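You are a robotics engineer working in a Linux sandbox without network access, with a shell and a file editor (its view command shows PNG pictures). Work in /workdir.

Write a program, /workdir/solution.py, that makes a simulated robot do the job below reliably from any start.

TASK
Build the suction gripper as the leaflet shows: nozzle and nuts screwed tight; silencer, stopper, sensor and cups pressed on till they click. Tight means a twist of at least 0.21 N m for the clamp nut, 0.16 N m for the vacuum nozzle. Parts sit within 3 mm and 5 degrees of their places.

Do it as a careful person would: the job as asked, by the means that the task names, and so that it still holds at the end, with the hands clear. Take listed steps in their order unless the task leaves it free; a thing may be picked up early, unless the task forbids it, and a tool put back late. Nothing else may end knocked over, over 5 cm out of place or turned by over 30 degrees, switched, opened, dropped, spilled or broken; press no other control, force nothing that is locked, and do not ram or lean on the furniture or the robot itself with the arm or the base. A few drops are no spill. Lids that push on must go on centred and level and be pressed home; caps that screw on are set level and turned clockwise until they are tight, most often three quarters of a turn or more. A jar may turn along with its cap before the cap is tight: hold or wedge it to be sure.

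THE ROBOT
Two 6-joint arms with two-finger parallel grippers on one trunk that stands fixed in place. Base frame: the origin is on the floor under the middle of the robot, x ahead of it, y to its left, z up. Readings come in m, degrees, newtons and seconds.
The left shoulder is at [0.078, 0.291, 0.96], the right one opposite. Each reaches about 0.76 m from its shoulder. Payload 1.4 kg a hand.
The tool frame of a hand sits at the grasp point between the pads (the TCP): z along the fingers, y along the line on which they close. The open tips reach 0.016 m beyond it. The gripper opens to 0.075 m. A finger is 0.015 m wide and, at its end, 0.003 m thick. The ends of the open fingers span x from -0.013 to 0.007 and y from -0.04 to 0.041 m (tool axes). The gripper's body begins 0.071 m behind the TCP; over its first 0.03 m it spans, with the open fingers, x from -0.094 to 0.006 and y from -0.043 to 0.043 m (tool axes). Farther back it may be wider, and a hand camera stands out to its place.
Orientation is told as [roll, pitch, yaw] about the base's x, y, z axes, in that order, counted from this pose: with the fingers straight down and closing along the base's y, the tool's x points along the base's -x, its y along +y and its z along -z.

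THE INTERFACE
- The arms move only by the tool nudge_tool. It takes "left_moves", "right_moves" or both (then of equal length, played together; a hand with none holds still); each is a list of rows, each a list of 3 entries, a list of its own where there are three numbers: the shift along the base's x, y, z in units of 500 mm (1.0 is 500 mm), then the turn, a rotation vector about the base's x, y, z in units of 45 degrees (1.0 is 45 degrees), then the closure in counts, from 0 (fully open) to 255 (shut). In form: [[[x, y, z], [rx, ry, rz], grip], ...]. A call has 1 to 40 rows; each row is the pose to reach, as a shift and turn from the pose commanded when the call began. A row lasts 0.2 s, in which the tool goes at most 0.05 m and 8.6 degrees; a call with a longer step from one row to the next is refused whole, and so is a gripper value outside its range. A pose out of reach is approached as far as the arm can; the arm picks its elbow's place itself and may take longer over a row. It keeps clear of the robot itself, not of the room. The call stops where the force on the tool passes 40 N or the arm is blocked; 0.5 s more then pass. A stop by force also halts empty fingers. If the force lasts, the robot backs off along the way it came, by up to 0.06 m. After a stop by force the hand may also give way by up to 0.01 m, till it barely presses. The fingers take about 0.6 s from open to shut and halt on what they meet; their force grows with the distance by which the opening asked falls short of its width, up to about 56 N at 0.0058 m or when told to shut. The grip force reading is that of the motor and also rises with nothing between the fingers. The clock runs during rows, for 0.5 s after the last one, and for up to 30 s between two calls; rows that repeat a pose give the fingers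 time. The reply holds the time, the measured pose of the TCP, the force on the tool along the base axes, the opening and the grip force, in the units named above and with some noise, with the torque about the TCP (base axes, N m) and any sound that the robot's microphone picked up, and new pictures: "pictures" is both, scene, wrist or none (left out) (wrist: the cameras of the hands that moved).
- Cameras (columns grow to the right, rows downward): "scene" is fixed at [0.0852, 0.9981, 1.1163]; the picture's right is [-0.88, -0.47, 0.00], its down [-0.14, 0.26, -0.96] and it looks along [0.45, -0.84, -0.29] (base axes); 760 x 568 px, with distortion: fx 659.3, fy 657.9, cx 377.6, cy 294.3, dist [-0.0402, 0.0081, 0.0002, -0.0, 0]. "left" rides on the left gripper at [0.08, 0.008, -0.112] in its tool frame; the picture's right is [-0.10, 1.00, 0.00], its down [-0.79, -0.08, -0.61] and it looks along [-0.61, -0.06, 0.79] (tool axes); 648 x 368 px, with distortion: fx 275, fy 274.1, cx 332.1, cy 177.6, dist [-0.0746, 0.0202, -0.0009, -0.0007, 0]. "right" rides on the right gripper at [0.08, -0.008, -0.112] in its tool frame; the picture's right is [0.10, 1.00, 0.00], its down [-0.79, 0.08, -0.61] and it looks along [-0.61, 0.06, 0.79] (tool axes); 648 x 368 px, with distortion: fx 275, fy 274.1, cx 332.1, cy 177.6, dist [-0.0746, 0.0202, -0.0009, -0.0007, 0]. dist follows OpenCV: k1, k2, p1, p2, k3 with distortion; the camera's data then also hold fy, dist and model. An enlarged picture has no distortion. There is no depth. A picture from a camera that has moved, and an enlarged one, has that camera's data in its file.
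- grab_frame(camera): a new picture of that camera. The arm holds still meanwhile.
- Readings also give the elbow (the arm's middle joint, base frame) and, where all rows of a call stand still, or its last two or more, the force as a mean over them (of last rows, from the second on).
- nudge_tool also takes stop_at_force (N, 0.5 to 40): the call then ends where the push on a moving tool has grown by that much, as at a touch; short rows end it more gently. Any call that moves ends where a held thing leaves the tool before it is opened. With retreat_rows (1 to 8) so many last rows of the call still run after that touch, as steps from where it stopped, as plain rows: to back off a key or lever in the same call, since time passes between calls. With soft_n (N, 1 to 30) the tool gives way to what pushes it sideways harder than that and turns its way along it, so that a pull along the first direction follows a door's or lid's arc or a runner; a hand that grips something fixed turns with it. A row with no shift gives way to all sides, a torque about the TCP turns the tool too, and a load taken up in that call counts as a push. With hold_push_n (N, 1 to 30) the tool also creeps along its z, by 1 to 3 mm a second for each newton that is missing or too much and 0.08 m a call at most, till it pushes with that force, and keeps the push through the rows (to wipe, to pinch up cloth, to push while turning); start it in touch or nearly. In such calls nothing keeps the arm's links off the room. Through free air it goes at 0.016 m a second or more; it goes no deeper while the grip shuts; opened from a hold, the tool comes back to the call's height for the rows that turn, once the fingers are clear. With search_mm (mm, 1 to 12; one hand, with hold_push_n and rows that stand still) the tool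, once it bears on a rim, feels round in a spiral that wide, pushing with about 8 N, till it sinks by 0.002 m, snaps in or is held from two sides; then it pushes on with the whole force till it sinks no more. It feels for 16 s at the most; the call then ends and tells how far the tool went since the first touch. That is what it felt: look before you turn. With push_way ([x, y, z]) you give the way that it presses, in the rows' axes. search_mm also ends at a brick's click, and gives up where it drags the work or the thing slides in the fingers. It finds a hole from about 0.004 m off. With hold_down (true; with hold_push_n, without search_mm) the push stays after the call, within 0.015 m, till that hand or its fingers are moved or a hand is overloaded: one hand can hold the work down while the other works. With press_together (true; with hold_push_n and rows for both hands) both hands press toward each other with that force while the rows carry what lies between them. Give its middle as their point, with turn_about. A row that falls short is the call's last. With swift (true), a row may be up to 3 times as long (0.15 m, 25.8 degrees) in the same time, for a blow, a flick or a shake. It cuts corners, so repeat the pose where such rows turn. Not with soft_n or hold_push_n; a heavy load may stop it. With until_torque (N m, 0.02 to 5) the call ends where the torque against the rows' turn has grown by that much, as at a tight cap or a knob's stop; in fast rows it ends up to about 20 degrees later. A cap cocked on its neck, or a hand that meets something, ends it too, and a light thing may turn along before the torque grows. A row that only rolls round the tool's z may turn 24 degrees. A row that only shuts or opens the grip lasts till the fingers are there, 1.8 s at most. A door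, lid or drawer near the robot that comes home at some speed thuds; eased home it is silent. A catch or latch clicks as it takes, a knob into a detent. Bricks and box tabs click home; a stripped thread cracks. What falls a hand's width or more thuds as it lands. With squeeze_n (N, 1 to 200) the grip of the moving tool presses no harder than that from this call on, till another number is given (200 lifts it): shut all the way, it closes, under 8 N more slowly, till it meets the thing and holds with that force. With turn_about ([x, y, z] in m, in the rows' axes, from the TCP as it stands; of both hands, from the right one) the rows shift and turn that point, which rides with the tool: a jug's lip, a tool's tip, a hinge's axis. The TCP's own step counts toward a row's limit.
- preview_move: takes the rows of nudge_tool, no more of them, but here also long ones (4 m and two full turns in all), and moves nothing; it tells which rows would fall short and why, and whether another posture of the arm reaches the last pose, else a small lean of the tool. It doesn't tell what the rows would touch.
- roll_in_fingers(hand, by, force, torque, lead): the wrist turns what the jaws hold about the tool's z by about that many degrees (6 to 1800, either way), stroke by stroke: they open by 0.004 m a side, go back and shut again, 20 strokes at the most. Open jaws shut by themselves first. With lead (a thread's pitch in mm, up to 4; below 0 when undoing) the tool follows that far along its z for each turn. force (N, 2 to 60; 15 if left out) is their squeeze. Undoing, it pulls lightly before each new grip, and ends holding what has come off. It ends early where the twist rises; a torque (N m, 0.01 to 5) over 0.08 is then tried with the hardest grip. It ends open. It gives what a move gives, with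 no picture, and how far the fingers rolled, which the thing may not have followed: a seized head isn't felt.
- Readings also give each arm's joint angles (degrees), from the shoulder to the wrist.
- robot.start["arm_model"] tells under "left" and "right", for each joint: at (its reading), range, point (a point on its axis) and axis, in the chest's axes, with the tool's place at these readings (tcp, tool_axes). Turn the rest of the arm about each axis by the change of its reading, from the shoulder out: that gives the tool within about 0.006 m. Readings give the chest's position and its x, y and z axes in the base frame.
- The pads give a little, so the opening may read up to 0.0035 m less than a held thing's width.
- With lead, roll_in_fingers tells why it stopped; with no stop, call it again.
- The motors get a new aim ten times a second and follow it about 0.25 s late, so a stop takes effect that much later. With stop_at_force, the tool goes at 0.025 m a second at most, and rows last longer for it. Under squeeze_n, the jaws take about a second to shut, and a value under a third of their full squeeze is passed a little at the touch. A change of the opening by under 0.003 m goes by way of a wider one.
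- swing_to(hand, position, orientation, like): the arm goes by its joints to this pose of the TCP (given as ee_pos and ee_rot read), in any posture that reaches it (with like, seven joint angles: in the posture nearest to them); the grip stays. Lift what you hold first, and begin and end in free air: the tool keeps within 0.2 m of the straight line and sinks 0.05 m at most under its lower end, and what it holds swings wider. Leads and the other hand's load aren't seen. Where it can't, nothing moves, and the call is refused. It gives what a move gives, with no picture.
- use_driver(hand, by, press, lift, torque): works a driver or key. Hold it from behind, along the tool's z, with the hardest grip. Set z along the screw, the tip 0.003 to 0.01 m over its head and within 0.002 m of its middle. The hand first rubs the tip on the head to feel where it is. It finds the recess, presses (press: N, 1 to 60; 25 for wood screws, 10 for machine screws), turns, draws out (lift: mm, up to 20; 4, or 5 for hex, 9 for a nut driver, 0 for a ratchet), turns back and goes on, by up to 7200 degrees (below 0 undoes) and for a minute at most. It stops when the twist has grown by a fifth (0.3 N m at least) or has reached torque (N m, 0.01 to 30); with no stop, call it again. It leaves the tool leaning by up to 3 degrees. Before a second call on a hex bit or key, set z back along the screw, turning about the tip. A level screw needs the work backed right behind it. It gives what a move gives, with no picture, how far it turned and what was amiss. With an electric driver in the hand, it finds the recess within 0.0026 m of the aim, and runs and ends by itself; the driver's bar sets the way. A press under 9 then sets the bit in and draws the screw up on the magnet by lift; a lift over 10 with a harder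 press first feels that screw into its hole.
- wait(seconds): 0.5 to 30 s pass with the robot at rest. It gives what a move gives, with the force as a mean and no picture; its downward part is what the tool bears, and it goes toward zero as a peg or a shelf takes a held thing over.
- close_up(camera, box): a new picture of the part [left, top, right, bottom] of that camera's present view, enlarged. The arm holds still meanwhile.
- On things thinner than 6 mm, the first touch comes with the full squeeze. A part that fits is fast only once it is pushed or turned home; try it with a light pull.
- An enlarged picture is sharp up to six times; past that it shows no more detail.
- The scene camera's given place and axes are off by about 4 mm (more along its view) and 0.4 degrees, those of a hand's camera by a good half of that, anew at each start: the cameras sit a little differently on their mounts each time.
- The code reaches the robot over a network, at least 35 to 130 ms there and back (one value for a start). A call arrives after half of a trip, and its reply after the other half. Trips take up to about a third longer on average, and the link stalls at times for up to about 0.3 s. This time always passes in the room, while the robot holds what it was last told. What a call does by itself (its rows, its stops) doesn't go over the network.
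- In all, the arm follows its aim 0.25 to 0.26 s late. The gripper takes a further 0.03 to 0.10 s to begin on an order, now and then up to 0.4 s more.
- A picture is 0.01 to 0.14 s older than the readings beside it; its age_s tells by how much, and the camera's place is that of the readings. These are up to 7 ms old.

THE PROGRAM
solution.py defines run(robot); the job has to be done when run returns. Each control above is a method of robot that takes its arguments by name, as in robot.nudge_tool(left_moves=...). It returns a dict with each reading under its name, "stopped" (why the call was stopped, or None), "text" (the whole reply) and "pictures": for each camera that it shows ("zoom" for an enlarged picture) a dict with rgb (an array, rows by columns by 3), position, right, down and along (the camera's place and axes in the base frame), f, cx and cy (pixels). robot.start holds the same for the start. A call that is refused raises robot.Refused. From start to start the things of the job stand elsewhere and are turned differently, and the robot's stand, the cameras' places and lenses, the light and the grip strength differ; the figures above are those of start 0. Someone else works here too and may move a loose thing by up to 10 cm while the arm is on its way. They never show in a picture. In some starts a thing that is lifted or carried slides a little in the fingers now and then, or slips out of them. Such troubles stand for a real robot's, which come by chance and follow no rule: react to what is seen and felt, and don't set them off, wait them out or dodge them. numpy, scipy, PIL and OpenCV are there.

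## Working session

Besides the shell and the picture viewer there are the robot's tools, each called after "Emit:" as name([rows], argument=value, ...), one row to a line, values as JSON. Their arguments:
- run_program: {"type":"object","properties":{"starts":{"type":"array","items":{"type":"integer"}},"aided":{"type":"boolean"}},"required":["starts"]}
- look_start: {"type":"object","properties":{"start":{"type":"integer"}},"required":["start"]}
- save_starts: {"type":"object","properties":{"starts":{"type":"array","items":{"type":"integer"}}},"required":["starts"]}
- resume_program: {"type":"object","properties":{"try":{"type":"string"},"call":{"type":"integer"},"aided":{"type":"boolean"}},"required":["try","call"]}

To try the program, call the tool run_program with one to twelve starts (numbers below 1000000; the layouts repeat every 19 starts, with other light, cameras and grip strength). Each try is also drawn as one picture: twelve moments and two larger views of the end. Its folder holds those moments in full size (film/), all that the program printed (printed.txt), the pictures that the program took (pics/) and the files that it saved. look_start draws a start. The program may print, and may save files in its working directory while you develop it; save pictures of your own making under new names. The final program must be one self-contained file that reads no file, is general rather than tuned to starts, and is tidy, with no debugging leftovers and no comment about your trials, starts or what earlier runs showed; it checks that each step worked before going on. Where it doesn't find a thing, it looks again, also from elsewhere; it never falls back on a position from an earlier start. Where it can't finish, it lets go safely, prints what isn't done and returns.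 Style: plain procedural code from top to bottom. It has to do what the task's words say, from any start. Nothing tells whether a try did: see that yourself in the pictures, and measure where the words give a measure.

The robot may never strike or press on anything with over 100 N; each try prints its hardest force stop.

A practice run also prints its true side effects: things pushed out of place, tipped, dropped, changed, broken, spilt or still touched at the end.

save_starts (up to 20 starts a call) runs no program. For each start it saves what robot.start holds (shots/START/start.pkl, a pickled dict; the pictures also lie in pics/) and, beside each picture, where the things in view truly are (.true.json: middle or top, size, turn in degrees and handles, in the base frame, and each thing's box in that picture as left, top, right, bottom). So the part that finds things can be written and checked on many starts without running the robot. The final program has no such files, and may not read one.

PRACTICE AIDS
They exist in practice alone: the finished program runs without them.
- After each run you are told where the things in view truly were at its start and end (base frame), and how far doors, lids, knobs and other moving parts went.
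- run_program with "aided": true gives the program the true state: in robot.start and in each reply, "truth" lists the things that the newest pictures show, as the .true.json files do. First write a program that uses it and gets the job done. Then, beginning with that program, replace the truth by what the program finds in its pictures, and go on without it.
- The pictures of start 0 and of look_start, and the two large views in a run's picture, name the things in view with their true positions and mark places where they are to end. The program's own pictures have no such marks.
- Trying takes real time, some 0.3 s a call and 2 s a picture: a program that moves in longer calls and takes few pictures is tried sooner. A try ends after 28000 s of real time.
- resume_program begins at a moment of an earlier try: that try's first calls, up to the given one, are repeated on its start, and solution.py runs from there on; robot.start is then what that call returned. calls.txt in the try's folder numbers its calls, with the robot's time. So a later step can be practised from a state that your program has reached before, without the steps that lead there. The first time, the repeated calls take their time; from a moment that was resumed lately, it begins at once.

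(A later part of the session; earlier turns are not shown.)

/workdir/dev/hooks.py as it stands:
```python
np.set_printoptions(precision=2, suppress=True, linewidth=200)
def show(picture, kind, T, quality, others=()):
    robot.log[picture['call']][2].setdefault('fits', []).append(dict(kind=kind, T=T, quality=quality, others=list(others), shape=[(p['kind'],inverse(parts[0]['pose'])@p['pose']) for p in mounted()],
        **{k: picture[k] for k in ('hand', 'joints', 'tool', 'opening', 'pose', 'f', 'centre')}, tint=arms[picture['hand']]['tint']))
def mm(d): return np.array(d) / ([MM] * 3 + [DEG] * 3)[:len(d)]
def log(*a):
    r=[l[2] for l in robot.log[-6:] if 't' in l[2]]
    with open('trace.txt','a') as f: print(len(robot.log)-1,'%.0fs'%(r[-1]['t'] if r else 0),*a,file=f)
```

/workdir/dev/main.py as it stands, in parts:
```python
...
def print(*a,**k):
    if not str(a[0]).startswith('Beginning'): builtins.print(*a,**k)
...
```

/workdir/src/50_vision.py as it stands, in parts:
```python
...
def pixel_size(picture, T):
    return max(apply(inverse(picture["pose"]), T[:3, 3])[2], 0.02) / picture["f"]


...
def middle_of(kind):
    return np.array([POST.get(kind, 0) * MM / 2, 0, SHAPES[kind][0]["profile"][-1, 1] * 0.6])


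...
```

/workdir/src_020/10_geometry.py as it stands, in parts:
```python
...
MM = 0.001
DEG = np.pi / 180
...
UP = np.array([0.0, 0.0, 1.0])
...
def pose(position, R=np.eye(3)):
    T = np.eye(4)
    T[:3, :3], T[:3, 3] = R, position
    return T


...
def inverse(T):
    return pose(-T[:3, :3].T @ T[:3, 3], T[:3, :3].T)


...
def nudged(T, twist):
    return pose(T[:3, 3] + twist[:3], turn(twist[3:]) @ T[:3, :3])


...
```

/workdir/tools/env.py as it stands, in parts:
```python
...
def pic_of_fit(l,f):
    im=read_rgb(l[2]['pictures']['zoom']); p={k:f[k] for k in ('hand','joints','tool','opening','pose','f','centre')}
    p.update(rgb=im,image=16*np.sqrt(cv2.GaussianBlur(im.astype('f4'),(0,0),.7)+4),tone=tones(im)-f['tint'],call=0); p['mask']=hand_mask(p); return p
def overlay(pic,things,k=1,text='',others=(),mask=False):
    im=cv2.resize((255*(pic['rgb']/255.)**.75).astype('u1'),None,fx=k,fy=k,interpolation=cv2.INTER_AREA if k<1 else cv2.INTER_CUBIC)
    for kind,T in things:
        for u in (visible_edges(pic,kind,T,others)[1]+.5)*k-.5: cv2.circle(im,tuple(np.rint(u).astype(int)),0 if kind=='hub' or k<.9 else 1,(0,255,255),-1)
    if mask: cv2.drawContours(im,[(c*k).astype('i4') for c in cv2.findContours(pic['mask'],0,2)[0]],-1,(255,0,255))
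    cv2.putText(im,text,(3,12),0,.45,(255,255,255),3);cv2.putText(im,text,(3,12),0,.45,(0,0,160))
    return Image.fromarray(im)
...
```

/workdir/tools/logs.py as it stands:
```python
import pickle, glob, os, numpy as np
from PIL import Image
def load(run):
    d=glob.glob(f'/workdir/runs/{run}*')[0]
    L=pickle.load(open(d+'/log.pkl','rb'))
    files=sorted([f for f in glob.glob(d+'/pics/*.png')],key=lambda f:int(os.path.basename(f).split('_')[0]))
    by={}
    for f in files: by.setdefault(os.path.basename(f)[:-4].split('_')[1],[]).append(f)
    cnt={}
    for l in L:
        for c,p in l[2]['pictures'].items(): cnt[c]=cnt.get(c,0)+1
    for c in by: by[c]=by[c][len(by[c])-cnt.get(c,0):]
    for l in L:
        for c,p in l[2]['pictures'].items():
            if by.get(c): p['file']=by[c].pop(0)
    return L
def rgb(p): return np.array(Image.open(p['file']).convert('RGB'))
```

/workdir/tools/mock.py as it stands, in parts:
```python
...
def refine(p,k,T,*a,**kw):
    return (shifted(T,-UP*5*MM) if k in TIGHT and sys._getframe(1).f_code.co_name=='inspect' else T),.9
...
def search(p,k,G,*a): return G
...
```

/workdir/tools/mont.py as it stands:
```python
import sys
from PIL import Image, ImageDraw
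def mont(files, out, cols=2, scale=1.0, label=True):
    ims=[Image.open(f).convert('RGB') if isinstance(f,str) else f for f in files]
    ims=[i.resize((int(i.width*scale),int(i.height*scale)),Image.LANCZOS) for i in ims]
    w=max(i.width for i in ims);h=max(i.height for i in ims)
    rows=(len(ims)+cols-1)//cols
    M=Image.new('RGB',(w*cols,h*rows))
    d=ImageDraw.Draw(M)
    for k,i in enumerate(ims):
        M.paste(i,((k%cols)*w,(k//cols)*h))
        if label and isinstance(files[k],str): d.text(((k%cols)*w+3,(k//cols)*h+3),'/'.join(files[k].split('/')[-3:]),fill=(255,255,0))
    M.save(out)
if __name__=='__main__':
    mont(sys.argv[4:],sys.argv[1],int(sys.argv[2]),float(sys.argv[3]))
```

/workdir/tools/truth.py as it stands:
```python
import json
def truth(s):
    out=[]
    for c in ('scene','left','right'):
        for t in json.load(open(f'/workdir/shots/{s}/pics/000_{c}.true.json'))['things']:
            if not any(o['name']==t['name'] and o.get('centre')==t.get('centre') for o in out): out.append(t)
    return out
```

```bash
cd /workdir && cat src/50_vision.py
```

```text
# ---------------------------------------------------------------- pictures

# Hue and its half range (degrees), and the least saturation, in the plane of log(red / green) and log(green / blue).
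HUES = {"red": (8, 21, 0.5), "orange": (44, 15, 0.68), "brass": (70, 11, 0.55), "yellow": (85, 9, 0.62),
        "green": (140, 35, 0.22), "blue": (-135, 40, 0.18)}
ROUGHNESS = {"nut": 0.3 * MM, "nozzle": 0.25 * MM, "long": 0.18 * MM, "short": 0.18 * MM}
FINGER_SHADOW = [(7.3, 0, 15), (7.3, 2.7, 15), (7.7, 7.3, -13), (7.7, 23.5, -50), (7, 30, -62), (-45, 30, -66), (-62, 0, -64),
                 (-37, 0, -28), (-18, 0, -1), (-3, 0, 15.5)]


def ramp(x, low, high):
    return np.clip((x - low) / (high - low), 0, 1)


def tones(rgb):
    light = np.log(cv2.GaussianBlur(rgb.astype(np.float32), (0, 0), 0.9) + 8)
    return np.dstack([light[..., 0] - light[..., 1], light[..., 1] - light[..., 2], light.max(2)])


def likeness(tone, colour):
    """How well tones (white-balanced, with the bench's brightness as zero) fit a colour, from 0 to 1."""
    a, b, value = tone[..., 0], tone[..., 1], tone[..., 2]
    strength = np.hypot(a, b)
    if colour in HUES:
        hue, spread, least = HUES[colour]
        return ramp(np.abs(wrapped(np.arctan2(b, a) - hue * DEG)) / DEG, spread + 4, spread - 4) * ramp(strength, 0.8 * least, 1.2 * least)
    if colour == "wood":
        return ramp(np.hypot((a - 0.18) / 0.075, (b - 0.29) / 0.15), 1.2, 0.8) * ramp(value, -1.3, -0.9)
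    if colour == "black":
        return ramp(strength, 0.36, 0.2) * ramp(value, -0.3, -0.6)
    if colour == "any":
        return np.ones_like(a)
    return ramp(strength, 0.31, 0.17) * ramp(value + 0.7 * (colour == "steel"), -1.0, -0.5)


def balance_white(hand):
    """The gripper's body, always in view, is neutral grey."""
    tone = tones(robot.start["pictures"][hand]["rgb"])
    tint = np.median(tone[325:345, 250:450], axis=(0, 1))
    wood = likeness((tone - tint) * [1, 1, 0], "wood") > 0.9
    arms[hand]["tint"] = np.array([tint[0], tint[1], np.median(tone[wood, 2]) if wood.any() else 5], np.float32)


def project(picture, points):
    x = apply(inverse(picture["pose"]), points)
    return x[..., :2] / np.maximum(x[..., 2:], 0.005) * picture["f"] + picture["centre"]


def in_frame(picture, uv, border=3):
    return ((uv > border) & (uv < np.array(picture["image"].shape[1::-1]) - 1 - border)).all(-1)


def sample(image, uv):
    return cv2.remap(image, uv.astype(np.float32), None, cv2.INTER_LINEAR, borderMode=cv2.BORDER_REPLICATE)


def hand_mask(picture):
    """Where the hand's own fingers (1) and body (2) stand in its picture."""
    mask = np.zeros(picture["image"].shape[:2], np.uint8)
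    opening = picture["opening"]
    areas = [(1, [finger_point(*p, side, opening) for p in FINGER_SHADOW]) for side in (-1, 1)]
    wide = max(0.06, opening / 2 + 0.031)
    areas.append((2, [[0.006, -wide, -0.062], [0.006, wide, -0.062], [0.006, wide, -0.13], [0.006, -wide, -0.13]]))
    for label, corners in areas:
        uv = project(picture, apply(picture["tool"], corners)).astype(np.int32)
        cv2.fillPoly(mask, [uv], label)
        cv2.polylines(mask, [uv], True, label, int(4 + picture["f"] / 60))
    return mask


def develop(hand, shot, q, opening):
    tool = tool_pose(hand, q)
    calibration = arms[hand]["calibration"]
    picture = dict(hand=hand, joints=q, tool=tool, opening=opening, pose=tool @ camera_seat(hand, calibration),
                   f=shot["f"] * (1 + calibration[15]), centre=np.array([shot["cx"], shot["cy"]]),
                   image=16 * np.sqrt(cv2.GaussianBlur(shot["rgb"].astype(np.float32), (0, 0), 0.7) + 4),
                   tone=tones(shot["rgb"]) - arms[hand]["tint"])
    picture["mask"] = hand_mask(picture)
    picture["rgb"] = shot["rgb"]; picture["call"] = len(robot.log) - 1  #dbg
    return picture


def snap(hand, target=None, size=None):
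    """A picture from a hand's camera: all of its view, or as much as shows that size round the target."""
    lens, arm = robot.start["pictures"][hand], arms[hand]
    whole = np.array(lens["rgb"].shape[1::-1], float)
    middle, half = whole / 2, whole / 2
    if target is not None:
        x = apply(inverse(tool_pose(hand) @ camera_seat(hand, arm["calibration"])), target)
        x[2] = max(x[2], 0.02)
        slope = x[:2] / x[2]
        half = whole / 2 * np.clip(size * lens["f"] * norm(x) / x[2] ** 2 / whole[1], 1 / 6, 1)
        distortion = np.polyval([lens["dist"][1], lens["dist"][0], 1], min(slope @ slope, 2))
        middle = np.clip(slope * distortion * lens["f"] + [lens["cx"], lens["cy"]], half, whole - half)
    reply = robot.close_up(camera=hand, box=np.rint(np.r_[middle - half, middle + half]).astype(int).tolist())
    return develop(hand, reply["pictures"]["zoom"], arm["joints"], arm["opening"])


# ---------------------------------------------------------------- fitting shapes to pictures

def fingertip_outline(opening):
    rows = []
    for side in (-1, 1):
        for a, b, out, count in (((7.3, 2.9, 12.5), (7.8, 7.0, -11.5), (0, side, 0), 24), ((7.3, 0.3, 15.1), (7.3, 1.9, 15.3), (1, 0, 1), 12)):
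            a, b = finger_point(*a, side, opening), finger_point(*b, side, opening)
            rows += [[a + (b - a) * s, unit(b - a), out] for s in np.linspace(0, 1, count)]
    return np.array(rows), np.array(["black"] * len(rows))


def visible_edges(picture, kind, T, others=()):
    """A part's edge points that the picture should show: place on the part, pixel, outward normal and colour."""
    eye = picture["pose"][:3, 3]
    rows, colours = fingertip_outline(picture["opening"]) if kind == "fingers" else outline(kind, apply(inverse(T), eye))
    points = apply(T, rows[:, 0])
    uv = project(picture, points)
    keep = in_frame(picture, uv)
    if kind != "fingers":
        label = picture["mask"][uv[keep, 1].astype(int), uv[keep, 0].astype(int)]
        between = np.abs(apply(inverse(picture["tool"]), points[keep])[:, 1]) < picture["opening"] / 2 - 0.5 * MM
        keep[keep] = (label == 0) | ((label == 1) & between & (picture["opening"] > 0.012))
        keep[keep] = ~hidden(points[keep], eye, [(kind, T), *others])
    along, out = (project(picture, points + 1e-4 * rows[:, k] @ T[:3, :3].T) - uv for k in (1, 2))
    normals = unit(along)[:, ::-1] * [1, -1]
    normals *= np.where((out * normals).sum(1) < 0, -1, 1)[:, None]
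    return rows[keep, 0], uv[keep], normals[keep], colours[keep]


def nearest_edges(picture, uv, normals, colours, reach):
    """For each edge point the offset along its normal to the likeliest edge in the picture, and how much to trust it."""
    step = max(0.5, reach / 16)
    offsets = np.arange(-reach - 4 * step - 2, reach + 2.01 * step, step)
    line = uv[:, None] + normals[:, None] * offsets[:, None]
    aside = (normals[:, ::-1] * [1.5, -1.5])[:, None]
    values = sum(sample(picture["image"], line + k * aside) for k in (-1, 0, 1)) / 3
    slope = np.pad(norm(values[:, 2:] - values[:, :-2]) / (2 * step), ((0, 0), (1, 1)), mode="edge")
    tone = sample(picture["tone"], line - 2.5 * normals[:, None])
    fits = np.zeros(slope.shape)
    for colour in set(colours):
        fits[colours == colour] = likeness(tone[colours == colour], colour)
    peak = (slope >= np.roll(slope, 1, 1)) & (slope > np.roll(slope, -1, 1)) & (np.abs(offsets) <= reach)
    score = peak * slope / (slope + 8) * (0.35 + fits) * np.exp(-(offsets / reach) ** 2)
    i, j = np.arange(len(uv)), np.clip(score.argmax(1), 1, len(offsets) - 2)
    a, b, c = slope[i, j - 1], slope[i, j], slope[i, j + 1]
    offset = offsets[j] + step / 2 * np.clip((c - a) / (2 * b - a - c + 1e-6), -1, 1)
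    return offset, peak[i, j] * ramp(b, 2, 6) * (0.4 + 0.6 * fits[i, j])


def pixel_size(picture, T):
    return max(apply(inverse(picture["pose"]), T[:3, 3])[2], 0.02) / picture["f"]


def refine(picture, kind, T, prior, spread, axes=np.eye(3), others=(), slack=1.5 * MM):
    """Draws a pose onto the picture's edges, within the spread (along the axes) of the prior. Also gives the share of edges met.
    Blur may make the whole outline swell a little, which must not be taken for nearness."""
    basis, pixel = np.kron(np.eye(2), axes), pixel_size(picture, T)
    stiffness, swell = np.diag(np.full(7, (pixel / (0.15 * MM)) ** 2)), 0.0
    stiffness[:6, :6] = basis @ np.diag(np.asarray(spread) ** -2.0) @ basis.T
    rough = max(0.55, ROUGHNESS.get(kind, 0.1 * MM) / pixel)
    for reach in np.geomspace(np.clip(slack / pixel, 6, 24), 2.5, 6):
        points, uv, normals, colours = visible_edges(picture, kind, T, others)
        if len(uv) < 25:
            return T, 0.0
        offset, trust = nearest_edges(picture, uv, normals, colours, reach + rough)
        goal = uv + normals * offset[:, None]
        scale = max(rough, reach / 4)
        for _ in range(3):
            world = apply(T, points)
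            miss = ((goal - project(picture, world)) * normals).sum(1) - swell
            x = apply(inverse(picture["pose"]), world)
            pull = np.c_[normals, -(normals * x[:, :2]).sum(1) / x[:, 2]] * picture["f"] / x[:, 2:] @ picture["pose"][:3, :3].T
            J = np.c_[pull, np.cross(world - T[:3, 3], pull), np.ones(len(uv))]
            weight = trust / (1 + (miss / (2 * scale)) ** 2) ** 2 / (2 * scale) ** 2
            weight *= np.where(np.abs(points[:, 2]) < 0.1 * MM, 0.3, 1) * min(1, 100 / len(uv))
            step = np.linalg.solve(J.T * weight @ J + stiffness, J.T @ (weight * miss) + stiffness @ np.r_[difference(prior, T), -swell])
            T, swell = nudged(T, step[:6]), swell + step[6]
    return T, (trust * ramp(np.abs(miss), 2.5 * rough, 1.5 * rough)).sum() / (len(uv) + 5)


def middle_of(kind):
    return np.array([POST.get(kind, 0) * MM / 2, 0, SHAPES[kind][0]["profile"][-1, 1] * 0.6])


def search(picture, kind, guesses, span, others=()):
    """Slides each guess across the picture by up to the span (m), at its own height; the best matches come first."""
    shrink = int(np.clip(round((2.0 if kind == "assembly" else 0.9) * MM / pixel_size(picture, guesses[0])), 1, 6))
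    image, tone = (cv2.resize(picture[key], None, fx=1 / shrink, fy=1 / shrink, interpolation=cv2.INTER_AREA) for key in ("image", "tone"))
    gx, gy = cv2.Sobel(image, -1, 1, 0) / 8, cv2.Sobel(image, -1, 0, 1) / 8
    xx, xy, yy = (gx * gx).sum(2), (gx * gy).sum(2), (gy * gy).sum(2)
    m = int(min(span / pixel_size(picture, guesses[0]) / shrink, 70)) + 1
    maps, fits, found = {}, {}, []
    for T in guesses:
        _, uv, normals, colours = visible_edges(picture, kind, T, others)
        every = len(uv) // 250 + 1
        cells = np.rint((uv + 0.5) / shrink - 0.5).astype(int)
        headings = np.rint(np.arctan2(normals[:, 1], normals[:, 0]) * 10 / np.pi).astype(int) % 20
        total = np.zeros((2 * m + 1, 2 * m + 1), np.float32)
        for (x, y), heading, colour in zip(cells[::every], headings[::every], colours[::every]):
            if (heading, colour) not in maps:
                c, s = np.cos(heading * np.pi / 10), np.sin(heading * np.pi / 10)
                if colour not in fits:
                    fits[colour] = likeness(tone, colour).astype(np.float32)
                within = cv2.warpAffine(fits[colour], np.array([[1, 0, 1.5 * c], [0, 1, 1.5 * s]]), tone.shape[1::-1])
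                edge = ((c * c * xx + 2 * c * s * xy + s * s * yy) / (xx + yy + 10)) ** 2
                maps[heading, colour] = np.pad((edge * (0.3 + 0.7 * within)).astype(np.float32), (m, m + 2))
            total += maps[heading, colour][y:y + 2 * m + 1, x:x + 2 * m + 1]
        y, x = np.unravel_index(total.argmax(), total.shape)
        middle = T[:3, 3] if kind == "fingers" else apply(T, middle_of(kind))
        moved = on_level(picture, project(picture, middle) + np.array([x - m, y - m]) * shrink, middle[2])
        found.append((total.max() / (len(cells[::every]) + 15), shifted(T, moved - middle)))
    return [T for _, T in sorted(found, key=lambda item: -item[0])]


def on_level(picture, uv, height):
    """Where the ray through a pixel meets a level plane."""
    ray = picture["pose"][:3, :3] @ np.r_[(uv - picture["centre"]) / picture["f"], 1]
    eye = picture["pose"][:3, 3]
    return eye + ray * (height - eye[2]) / min(ray[2], -0.02)


def right_way_round(picture, kind, T):
    """An arm's two ends have the same outline, so its brass post has to tell them apart."""
    def brass(T):
        uv = project(picture, apply(T, np.array([[[POST[kind], y, z] for y in (-3, 0, 3) for z in range(18, 31, 3)]]) * MM))
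        return (likeness(sample(picture["tone"], uv), "brass") * in_frame(picture, uv)).mean()

    turned = T @ flat_pose(POST[kind] * MM, 0, 0, np.pi)
    return turned if brass(turned) > brass(T) + 0.3 else T


def locate(picture, kind, guesses, span, height=2 * MM, tilt=1 * DEG, others=(), tries=2):
    """The pose, near one of the guesses, of a part that rests at about their height and tilt, and how well it fits."""
    spread = [0.02, 0.02, height, tilt, tilt, 10 * DEG]
    starts = search(picture, kind, guesses, span, others)[:tries] + guesses[:1]
    starts = [right_way_round(picture, kind, T) if kind in POST else T for T in starts]
    fitted = [refine(picture, kind, T, T, spread, others=others, slack=2.5 * MM) for T in starts]
    show(picture, kind, *max(fitted, key=lambda item: item[1]), others)  #dbg
    return max(fitted, key=lambda item: item[1])
```

```bash
cd /workdir && cat tools/see.py | head -30; python3 tools/see.py 021_start32 70,74,76 3 0.7 2>&1 | tail -3; ls runs/021_start32 | head -20
```

```text
# see.py run call,call,... [cols] [scale]
exec(open('/workdir/tools/env.py').read())
a=sys.argv[1:]; cols=int(a[2]) if len(a)>2 else 2; k=float(a[3]) if len(a)>3 else 1
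L=load_log(a[0]); ims=[]
for i in map(int,a[1].split(',')):
    l=L[i]; F=l[2].get('fits')
    if F:
        for f in F:
            if f.get('shape'): SHAPES['assembly']=SHAPES['hub']+[dict(p,frame=T@p['frame']) for kk,T in f['shape'] for p in SHAPES[kk]]
        ims.append(overlay(pic_of_fit(l,F[0]),[(f['kind'],f['T']) for f in F[-2:]],k,'%d '%i+' '.join('%s %.2f'%(f['kind'],f['quality']) for f in F[-2:]),F[-1]['others']))
    else: ims.append(Image.fromarray(cv2.resize(read_rgb(l[2]['pictures']['zoom']),None,fx=k,fy=k)))
mont(ims,'/tmp/m.png',cols)
    else: ims.append(Image.fromarray(cv2.resize(read_rgb(l[2]['pictures']['zoom']),None,fx=k,fy=k)))
                                                         ~~~~~~~~~~~~~~~~^^^^^^^^
KeyError: 'zoom'
calls.txt
film
film.png
log.pkl
pics
printed.txt
solution.py
state_survey.pkl
trace.txt
```

```bash
cd /workdir && python3 tools/see.py 021_start32 71,75,77 3 0.8 2>&1 | tail -3
```

```text
(no output)
```

View /tmp/m.png

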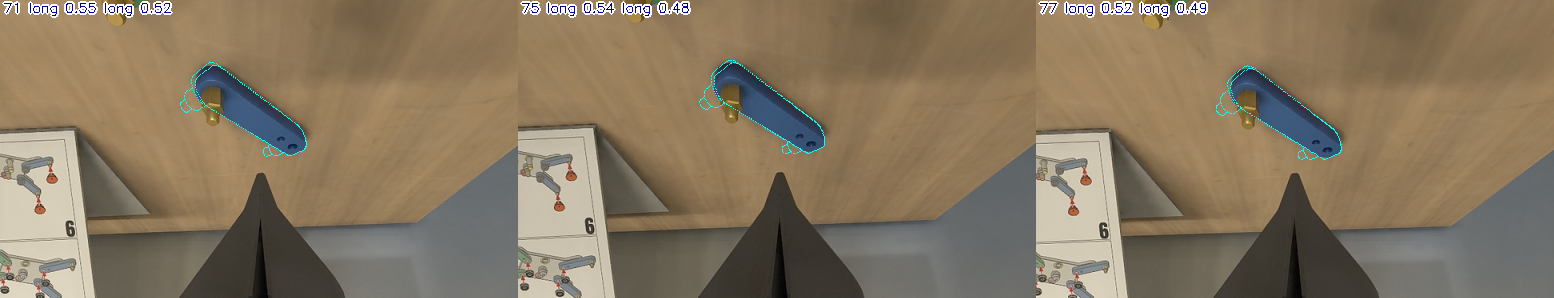

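```bash
cd /workdir && cat tools/env.py | head -50; cat > /tmp/a.py <<'E'
exec(open('/workdir/tools/env.py').read())
L=load_log('021_start32'); ims=[]
for i in (71,75):
    l=L[i];F=l[2]['fits']; p=pic_of_fit(l,F[0]); f=F[0]
    print(f['T'][:3,3],f['quality'],pixel_size(p,f['T'])/MM, p['pose'][:3,3])
    im=overlay(p,[(f['kind'],f['T'])],4,'',f['others']); ims.append(im.crop((850,250,1600,850)))
mont(ims,'/tmp/m.png',2)
E
python3 /tmp/a.py
```

```text
import os; os.environ['OMP_NUM_THREADS']=os.environ['OPENBLAS_NUM_THREADS']='1'
import sys,types,time; sys.path[:0]=['/workdir/tools','/workdir/dev']
from logs import load as load_log, rgb as read_rgb, pickle, glob, Image
from mont import mont
from truth import truth
for f in sorted(glob.glob('/workdir/src/*.py'))+['/workdir/dev/hooks.py']: exec(compile(open(f).read(),f,'exec'))
KIND={'hub plate':'hub','long arm':'long','short arm':'short','clamp nut':'nut','suction cup':'cup','vacuum nozzle':'nozzle','silencer':'silencer','sheet sensor':'sensor','blanking stopper':'stopper'}
def true_pose(t):
    k=KIND[t['name']]; T=flat_pose(*t['centre'][:2],yaw=t['yaw']*DEG)
    return k,T@pose([{'hub':.0065,'long':-.047,'short':-.032}.get(k,0),0,0])
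def setup(L):
    global robot
    st=dict(L[0][2]); st['pictures']={c:dict(p,rgb=read_rgb(p)) for c,p in st['pictures'].items()}
    robot=types.SimpleNamespace(start=st,log=[[0,0,{}]],note=lambda **k:0)
    for h in HANDS: arms[h]=new_arm(); balance_white(h)
def pic_at(L,i):
    for j in range(i,-1,-1):
        if 'left_ee_pos' in L[j][2]: take_readings(L[j][2]); break
    h=L[i][1]['camera'];p=L[i][2]['pictures']['zoom']
    return develop(h,dict(p,rgb=read_rgb(p)),arms[h]['joints'],arms[h]['opening'])
def pic_of_fit(l,f):
    im=read_rgb(l[2]['pictures']['zoom']); p={k:f[k] for k in ('hand','joints','tool','opening','pose','f','centre')}
    p.update(rgb=im,image=16*np.sqrt(cv2.GaussianBlur(im.astype('f4'),(0,0),.7)+4),tone=tones(im)-f['tint'],call=0); p['mask']=hand_mask(p); return p
def overlay(pic,things,k=1,text='',others=(),mask=False):
    im=cv2.resize((255*(pic['rgb']/255.)**.75).astype('u1'),None,fx=k,fy=k,interpolation=cv2.INTER_AREA if k<1 else cv2.INTER_CUBIC)
    for kind,T in things:
        for u in (visible_edges(pic,kind,T,others)[1]+.5)*k-.5: cv2.circle(im,tuple(np.rint(u).astype(int)),0 if kind=='hub' or k<.9 else 1,(0,255,255),-1)
    if mask: cv2.drawContours(im,[(c*k).astype('i4') for c in cv2.findContours(pic['mask'],0,2)[0]],-1,(255,0,255))
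    cv2.putText(im,text,(3,12),0,.45,(255,255,255),3);cv2.putText(im,text,(3,12),0,.45,(0,0,160))
    return Image.fromarray(im)
def log(*a): print(*a)
def checkpoint(n): pass
def load_state(run,name):
    a,p,b,s,lens,st=pickle.load(open(glob.glob(f'/workdir/runs/{run}*')[0]+f'/state_{name}.pkl','rb'))
    for x,y in zip(STEPS,st): x.update(part=y['part'],done=y['done'])
    arms.update(a); parts[:]=p; bench.update(b); sightings[:]=s
    if 'relief' in b: bench['room']=b['room']*MM; bench['relief']=b['relief']*MM
    relocate(parts[0],parts[0]['pose'])
COL=dict(hub=(255,255,255),long=(60,90,255),short=(0,200,0),nut=(0,0,0),cup=(255,128,0),nozzle=(0,255,255),silencer=(160,120,0),sensor=(255,255,0),stopper=(255,0,0))
def map_image(text=''):
    im=np.repeat(np.clip(bench['room']*6000,0,150)[...,None],3,2).astype('u1'); im[cells_of(bench['fixtures'])]=(255,0,255)
    for k,T in standing(): im[cells_of(apply(T,FINE[k]))]=COL[k]
    im=np.ascontiguousarray(im[::-1,::-1][40:,100:-100]); cv2.putText(im,text,(3,22),0,.8,(255,255,255),2); return Image.fromarray(im)
def use_shape(f): SHAPES['assembly']=SHAPES['hub']+[dict(p,frame=T@p['frame']) for kk,T in f['shape'] for p in SHAPES[kk]]
[0.77 0.41 0.74] 0.5036820476927527 0.768510409604439 [0.52 0.36 0.92]
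[0.78 0.4  0.74] 0.4447601053067994 0.7767711248701703 [0.52 0.36 0.92]
```

View /tmp/m.png

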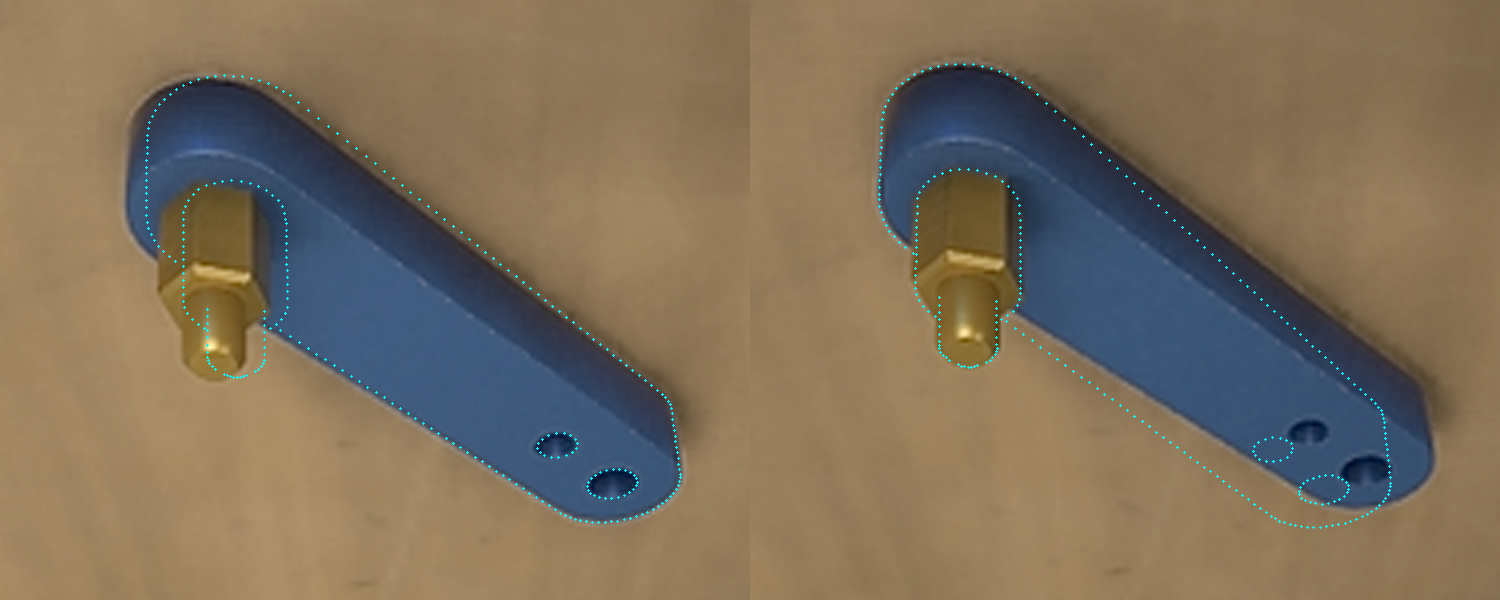

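```bash
cd /workdir && cat > /tmp/a.py <<'E'
exec(open('/workdir/tools/env.py').read())
import re
for run in sorted(glob.glob('runs/02[01]_start*')):
    name=run.split('/')[1]
    rows=[l.split() for l in open(run+'/trace.txt') if re.search('try (long|short)',l)]
    rows=[r for r in rows if float([x for x in r if re.fullmatch(r'0\.\d\d',x)][-1])<0.64]
    if not rows: continue
    L=load_log(name)
    for r in rows:
        l=L[int(r[0])];F=l[2]['fits']; f=F[0]; p=pic_of_fit(l,f); k=f['kind']; T=f['T']
        sp=[0.02,0.02,2*MM,.5*DEG,.5*DEG,10*DEG]
        out=[f['quality']]+[refine(p,k,T,T,sp,slack=s*MM)[1] for s in (2.5,6,10)]
        mid=pose(middle_of(k))
        out.append(max(refine(p,k,G,G,sp,slack=2.5*MM)[1] for G in search(p,k,[nudged(T@mid,np.r_[0,0,0,UP*y*DEG])@inverse(mid) for y in (-6,-3,0,3,6)],0.01)[:2]))
        print(name,r[0],k,np.round(out,2))
E
python3 /tmp/a.py
```

```text
020_start22 72 long [0.45 0.44 0.44 0.45 0.44]
020_start22 75 long [0.24 0.24 0.25 0.25 0.25]
020_start22 78 long [0.45 0.45 0.45 0.46 0.45]
020_start22 81 long [0.31 0.3  0.3  0.3  0.33]
020_start22 86 short [0.62 0.61 0.62 0.61 0.62]
020_start22 88 short [0.61 0.61 0.6  0.61 0.61]
020_start26 75 long [0.45 0.72 0.72 0.72 0.72]
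020_start26 77 long [0.56 0.69 0.7  0.69 0.7 ]
020_start26 80 long [0.27 0.28 0.28 0.28 0.26]
020_start26 82 long [0.31 0.3  0.3  0.32 0.32]
020_start27 70 long [0.43 0.45 0.74 0.74 0.74]
020_start27 74 long [0.49 0.72 0.72 0.71 0.72]
020_start27 77 long [0.38 0.4  0.39 0.3  0.31]
020_start27 79 long [0.35 0.35 0.36 0.36 0.35]
020_start31 73 long [0.46 0.47 0.46 0.47 0.47]
020_start31 79 short [0.63 0.6  0.6  0.61 0.6 ]
020_start33 74 short [0.62 0.64 0.65 0.64 0.65]
020_start36 73 long [0.25 0.27 0.27 0.28 0.31]
021_start32 71 long [0.5  0.8  0.8  0.81 0.8 ]
021_start32 75 long [0.44 0.44 0.44 0.45 0.81]
021_start32 77 long [0.45 0.44 0.45 0.45 0.82]
021_start32 80 long [0.3 0.3 0.3 0.3 0.3]
021_start32 82 long [0.33 0.32 0.31 0.28 0.32]
```

```bash
cd /workdir && python3 tools/multi.py 020s22:72,78 020s31:73 3 0.8 2>&1 | tail -2 || true; head -12 tools/multi.py
```

```text
                         ~~~^^^^^^
ValueError: invalid literal for int() with base 10: '020s31:73'
# multi.py run:call,run:call ... cols scale [crop]  (suffix r = raw)
exec(open('/workdir/tools/env.py').read())
a=sys.argv[1:]; cols=int(a[1]); k=float(a[2]); ims=[]; cache={}
for it in a[0].split(','):
    if ':' in it: run,it=it.split(':')
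    raw=it.endswith('r'); i=int(it.rstrip('r'))
    if run not in cache: cache={run:load_log(run.replace('s','_start'))}
    l=cache[run][i]; F=l[2].get('fits')
    if F and not raw:
        for f in F:
            if f.get('shape'): SHAPES['assembly']=SHAPES['hub']+[dict(p,frame=T@p['frame']) for kk,T in f['shape'] for p in SHAPES[kk]]
        im=overlay(pic_of_fit(l,F[0]),[(f['kind'],f['T']) for f in F[-2:]],k,'',F[-1]['others']); t='%s:%d '%(run[3:],i)+' '.join('%.2f'%f['quality'] for f in F[-2:])
```

View /tmp/m.png

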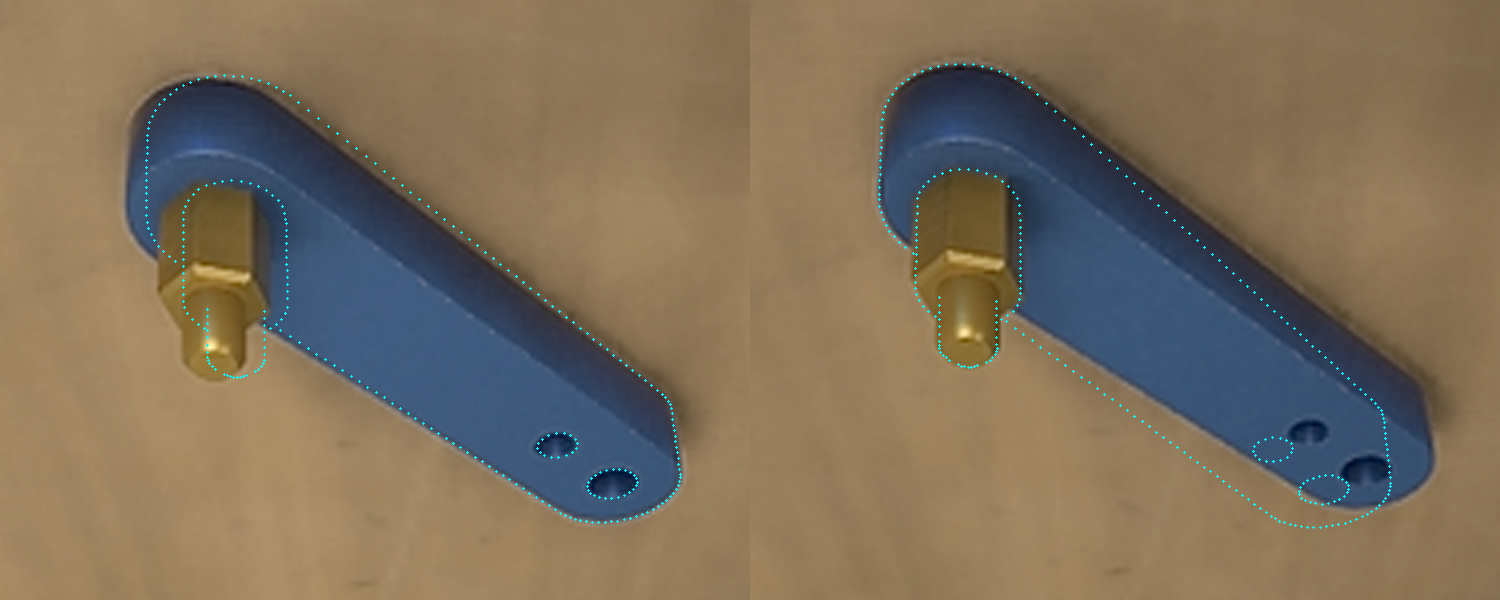

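```bash
cd /workdir && python3 tools/multi.py 020s22:72,78,020s31:73 3 0.7 2>&1 | tail -2
```

```text
(no output)
```

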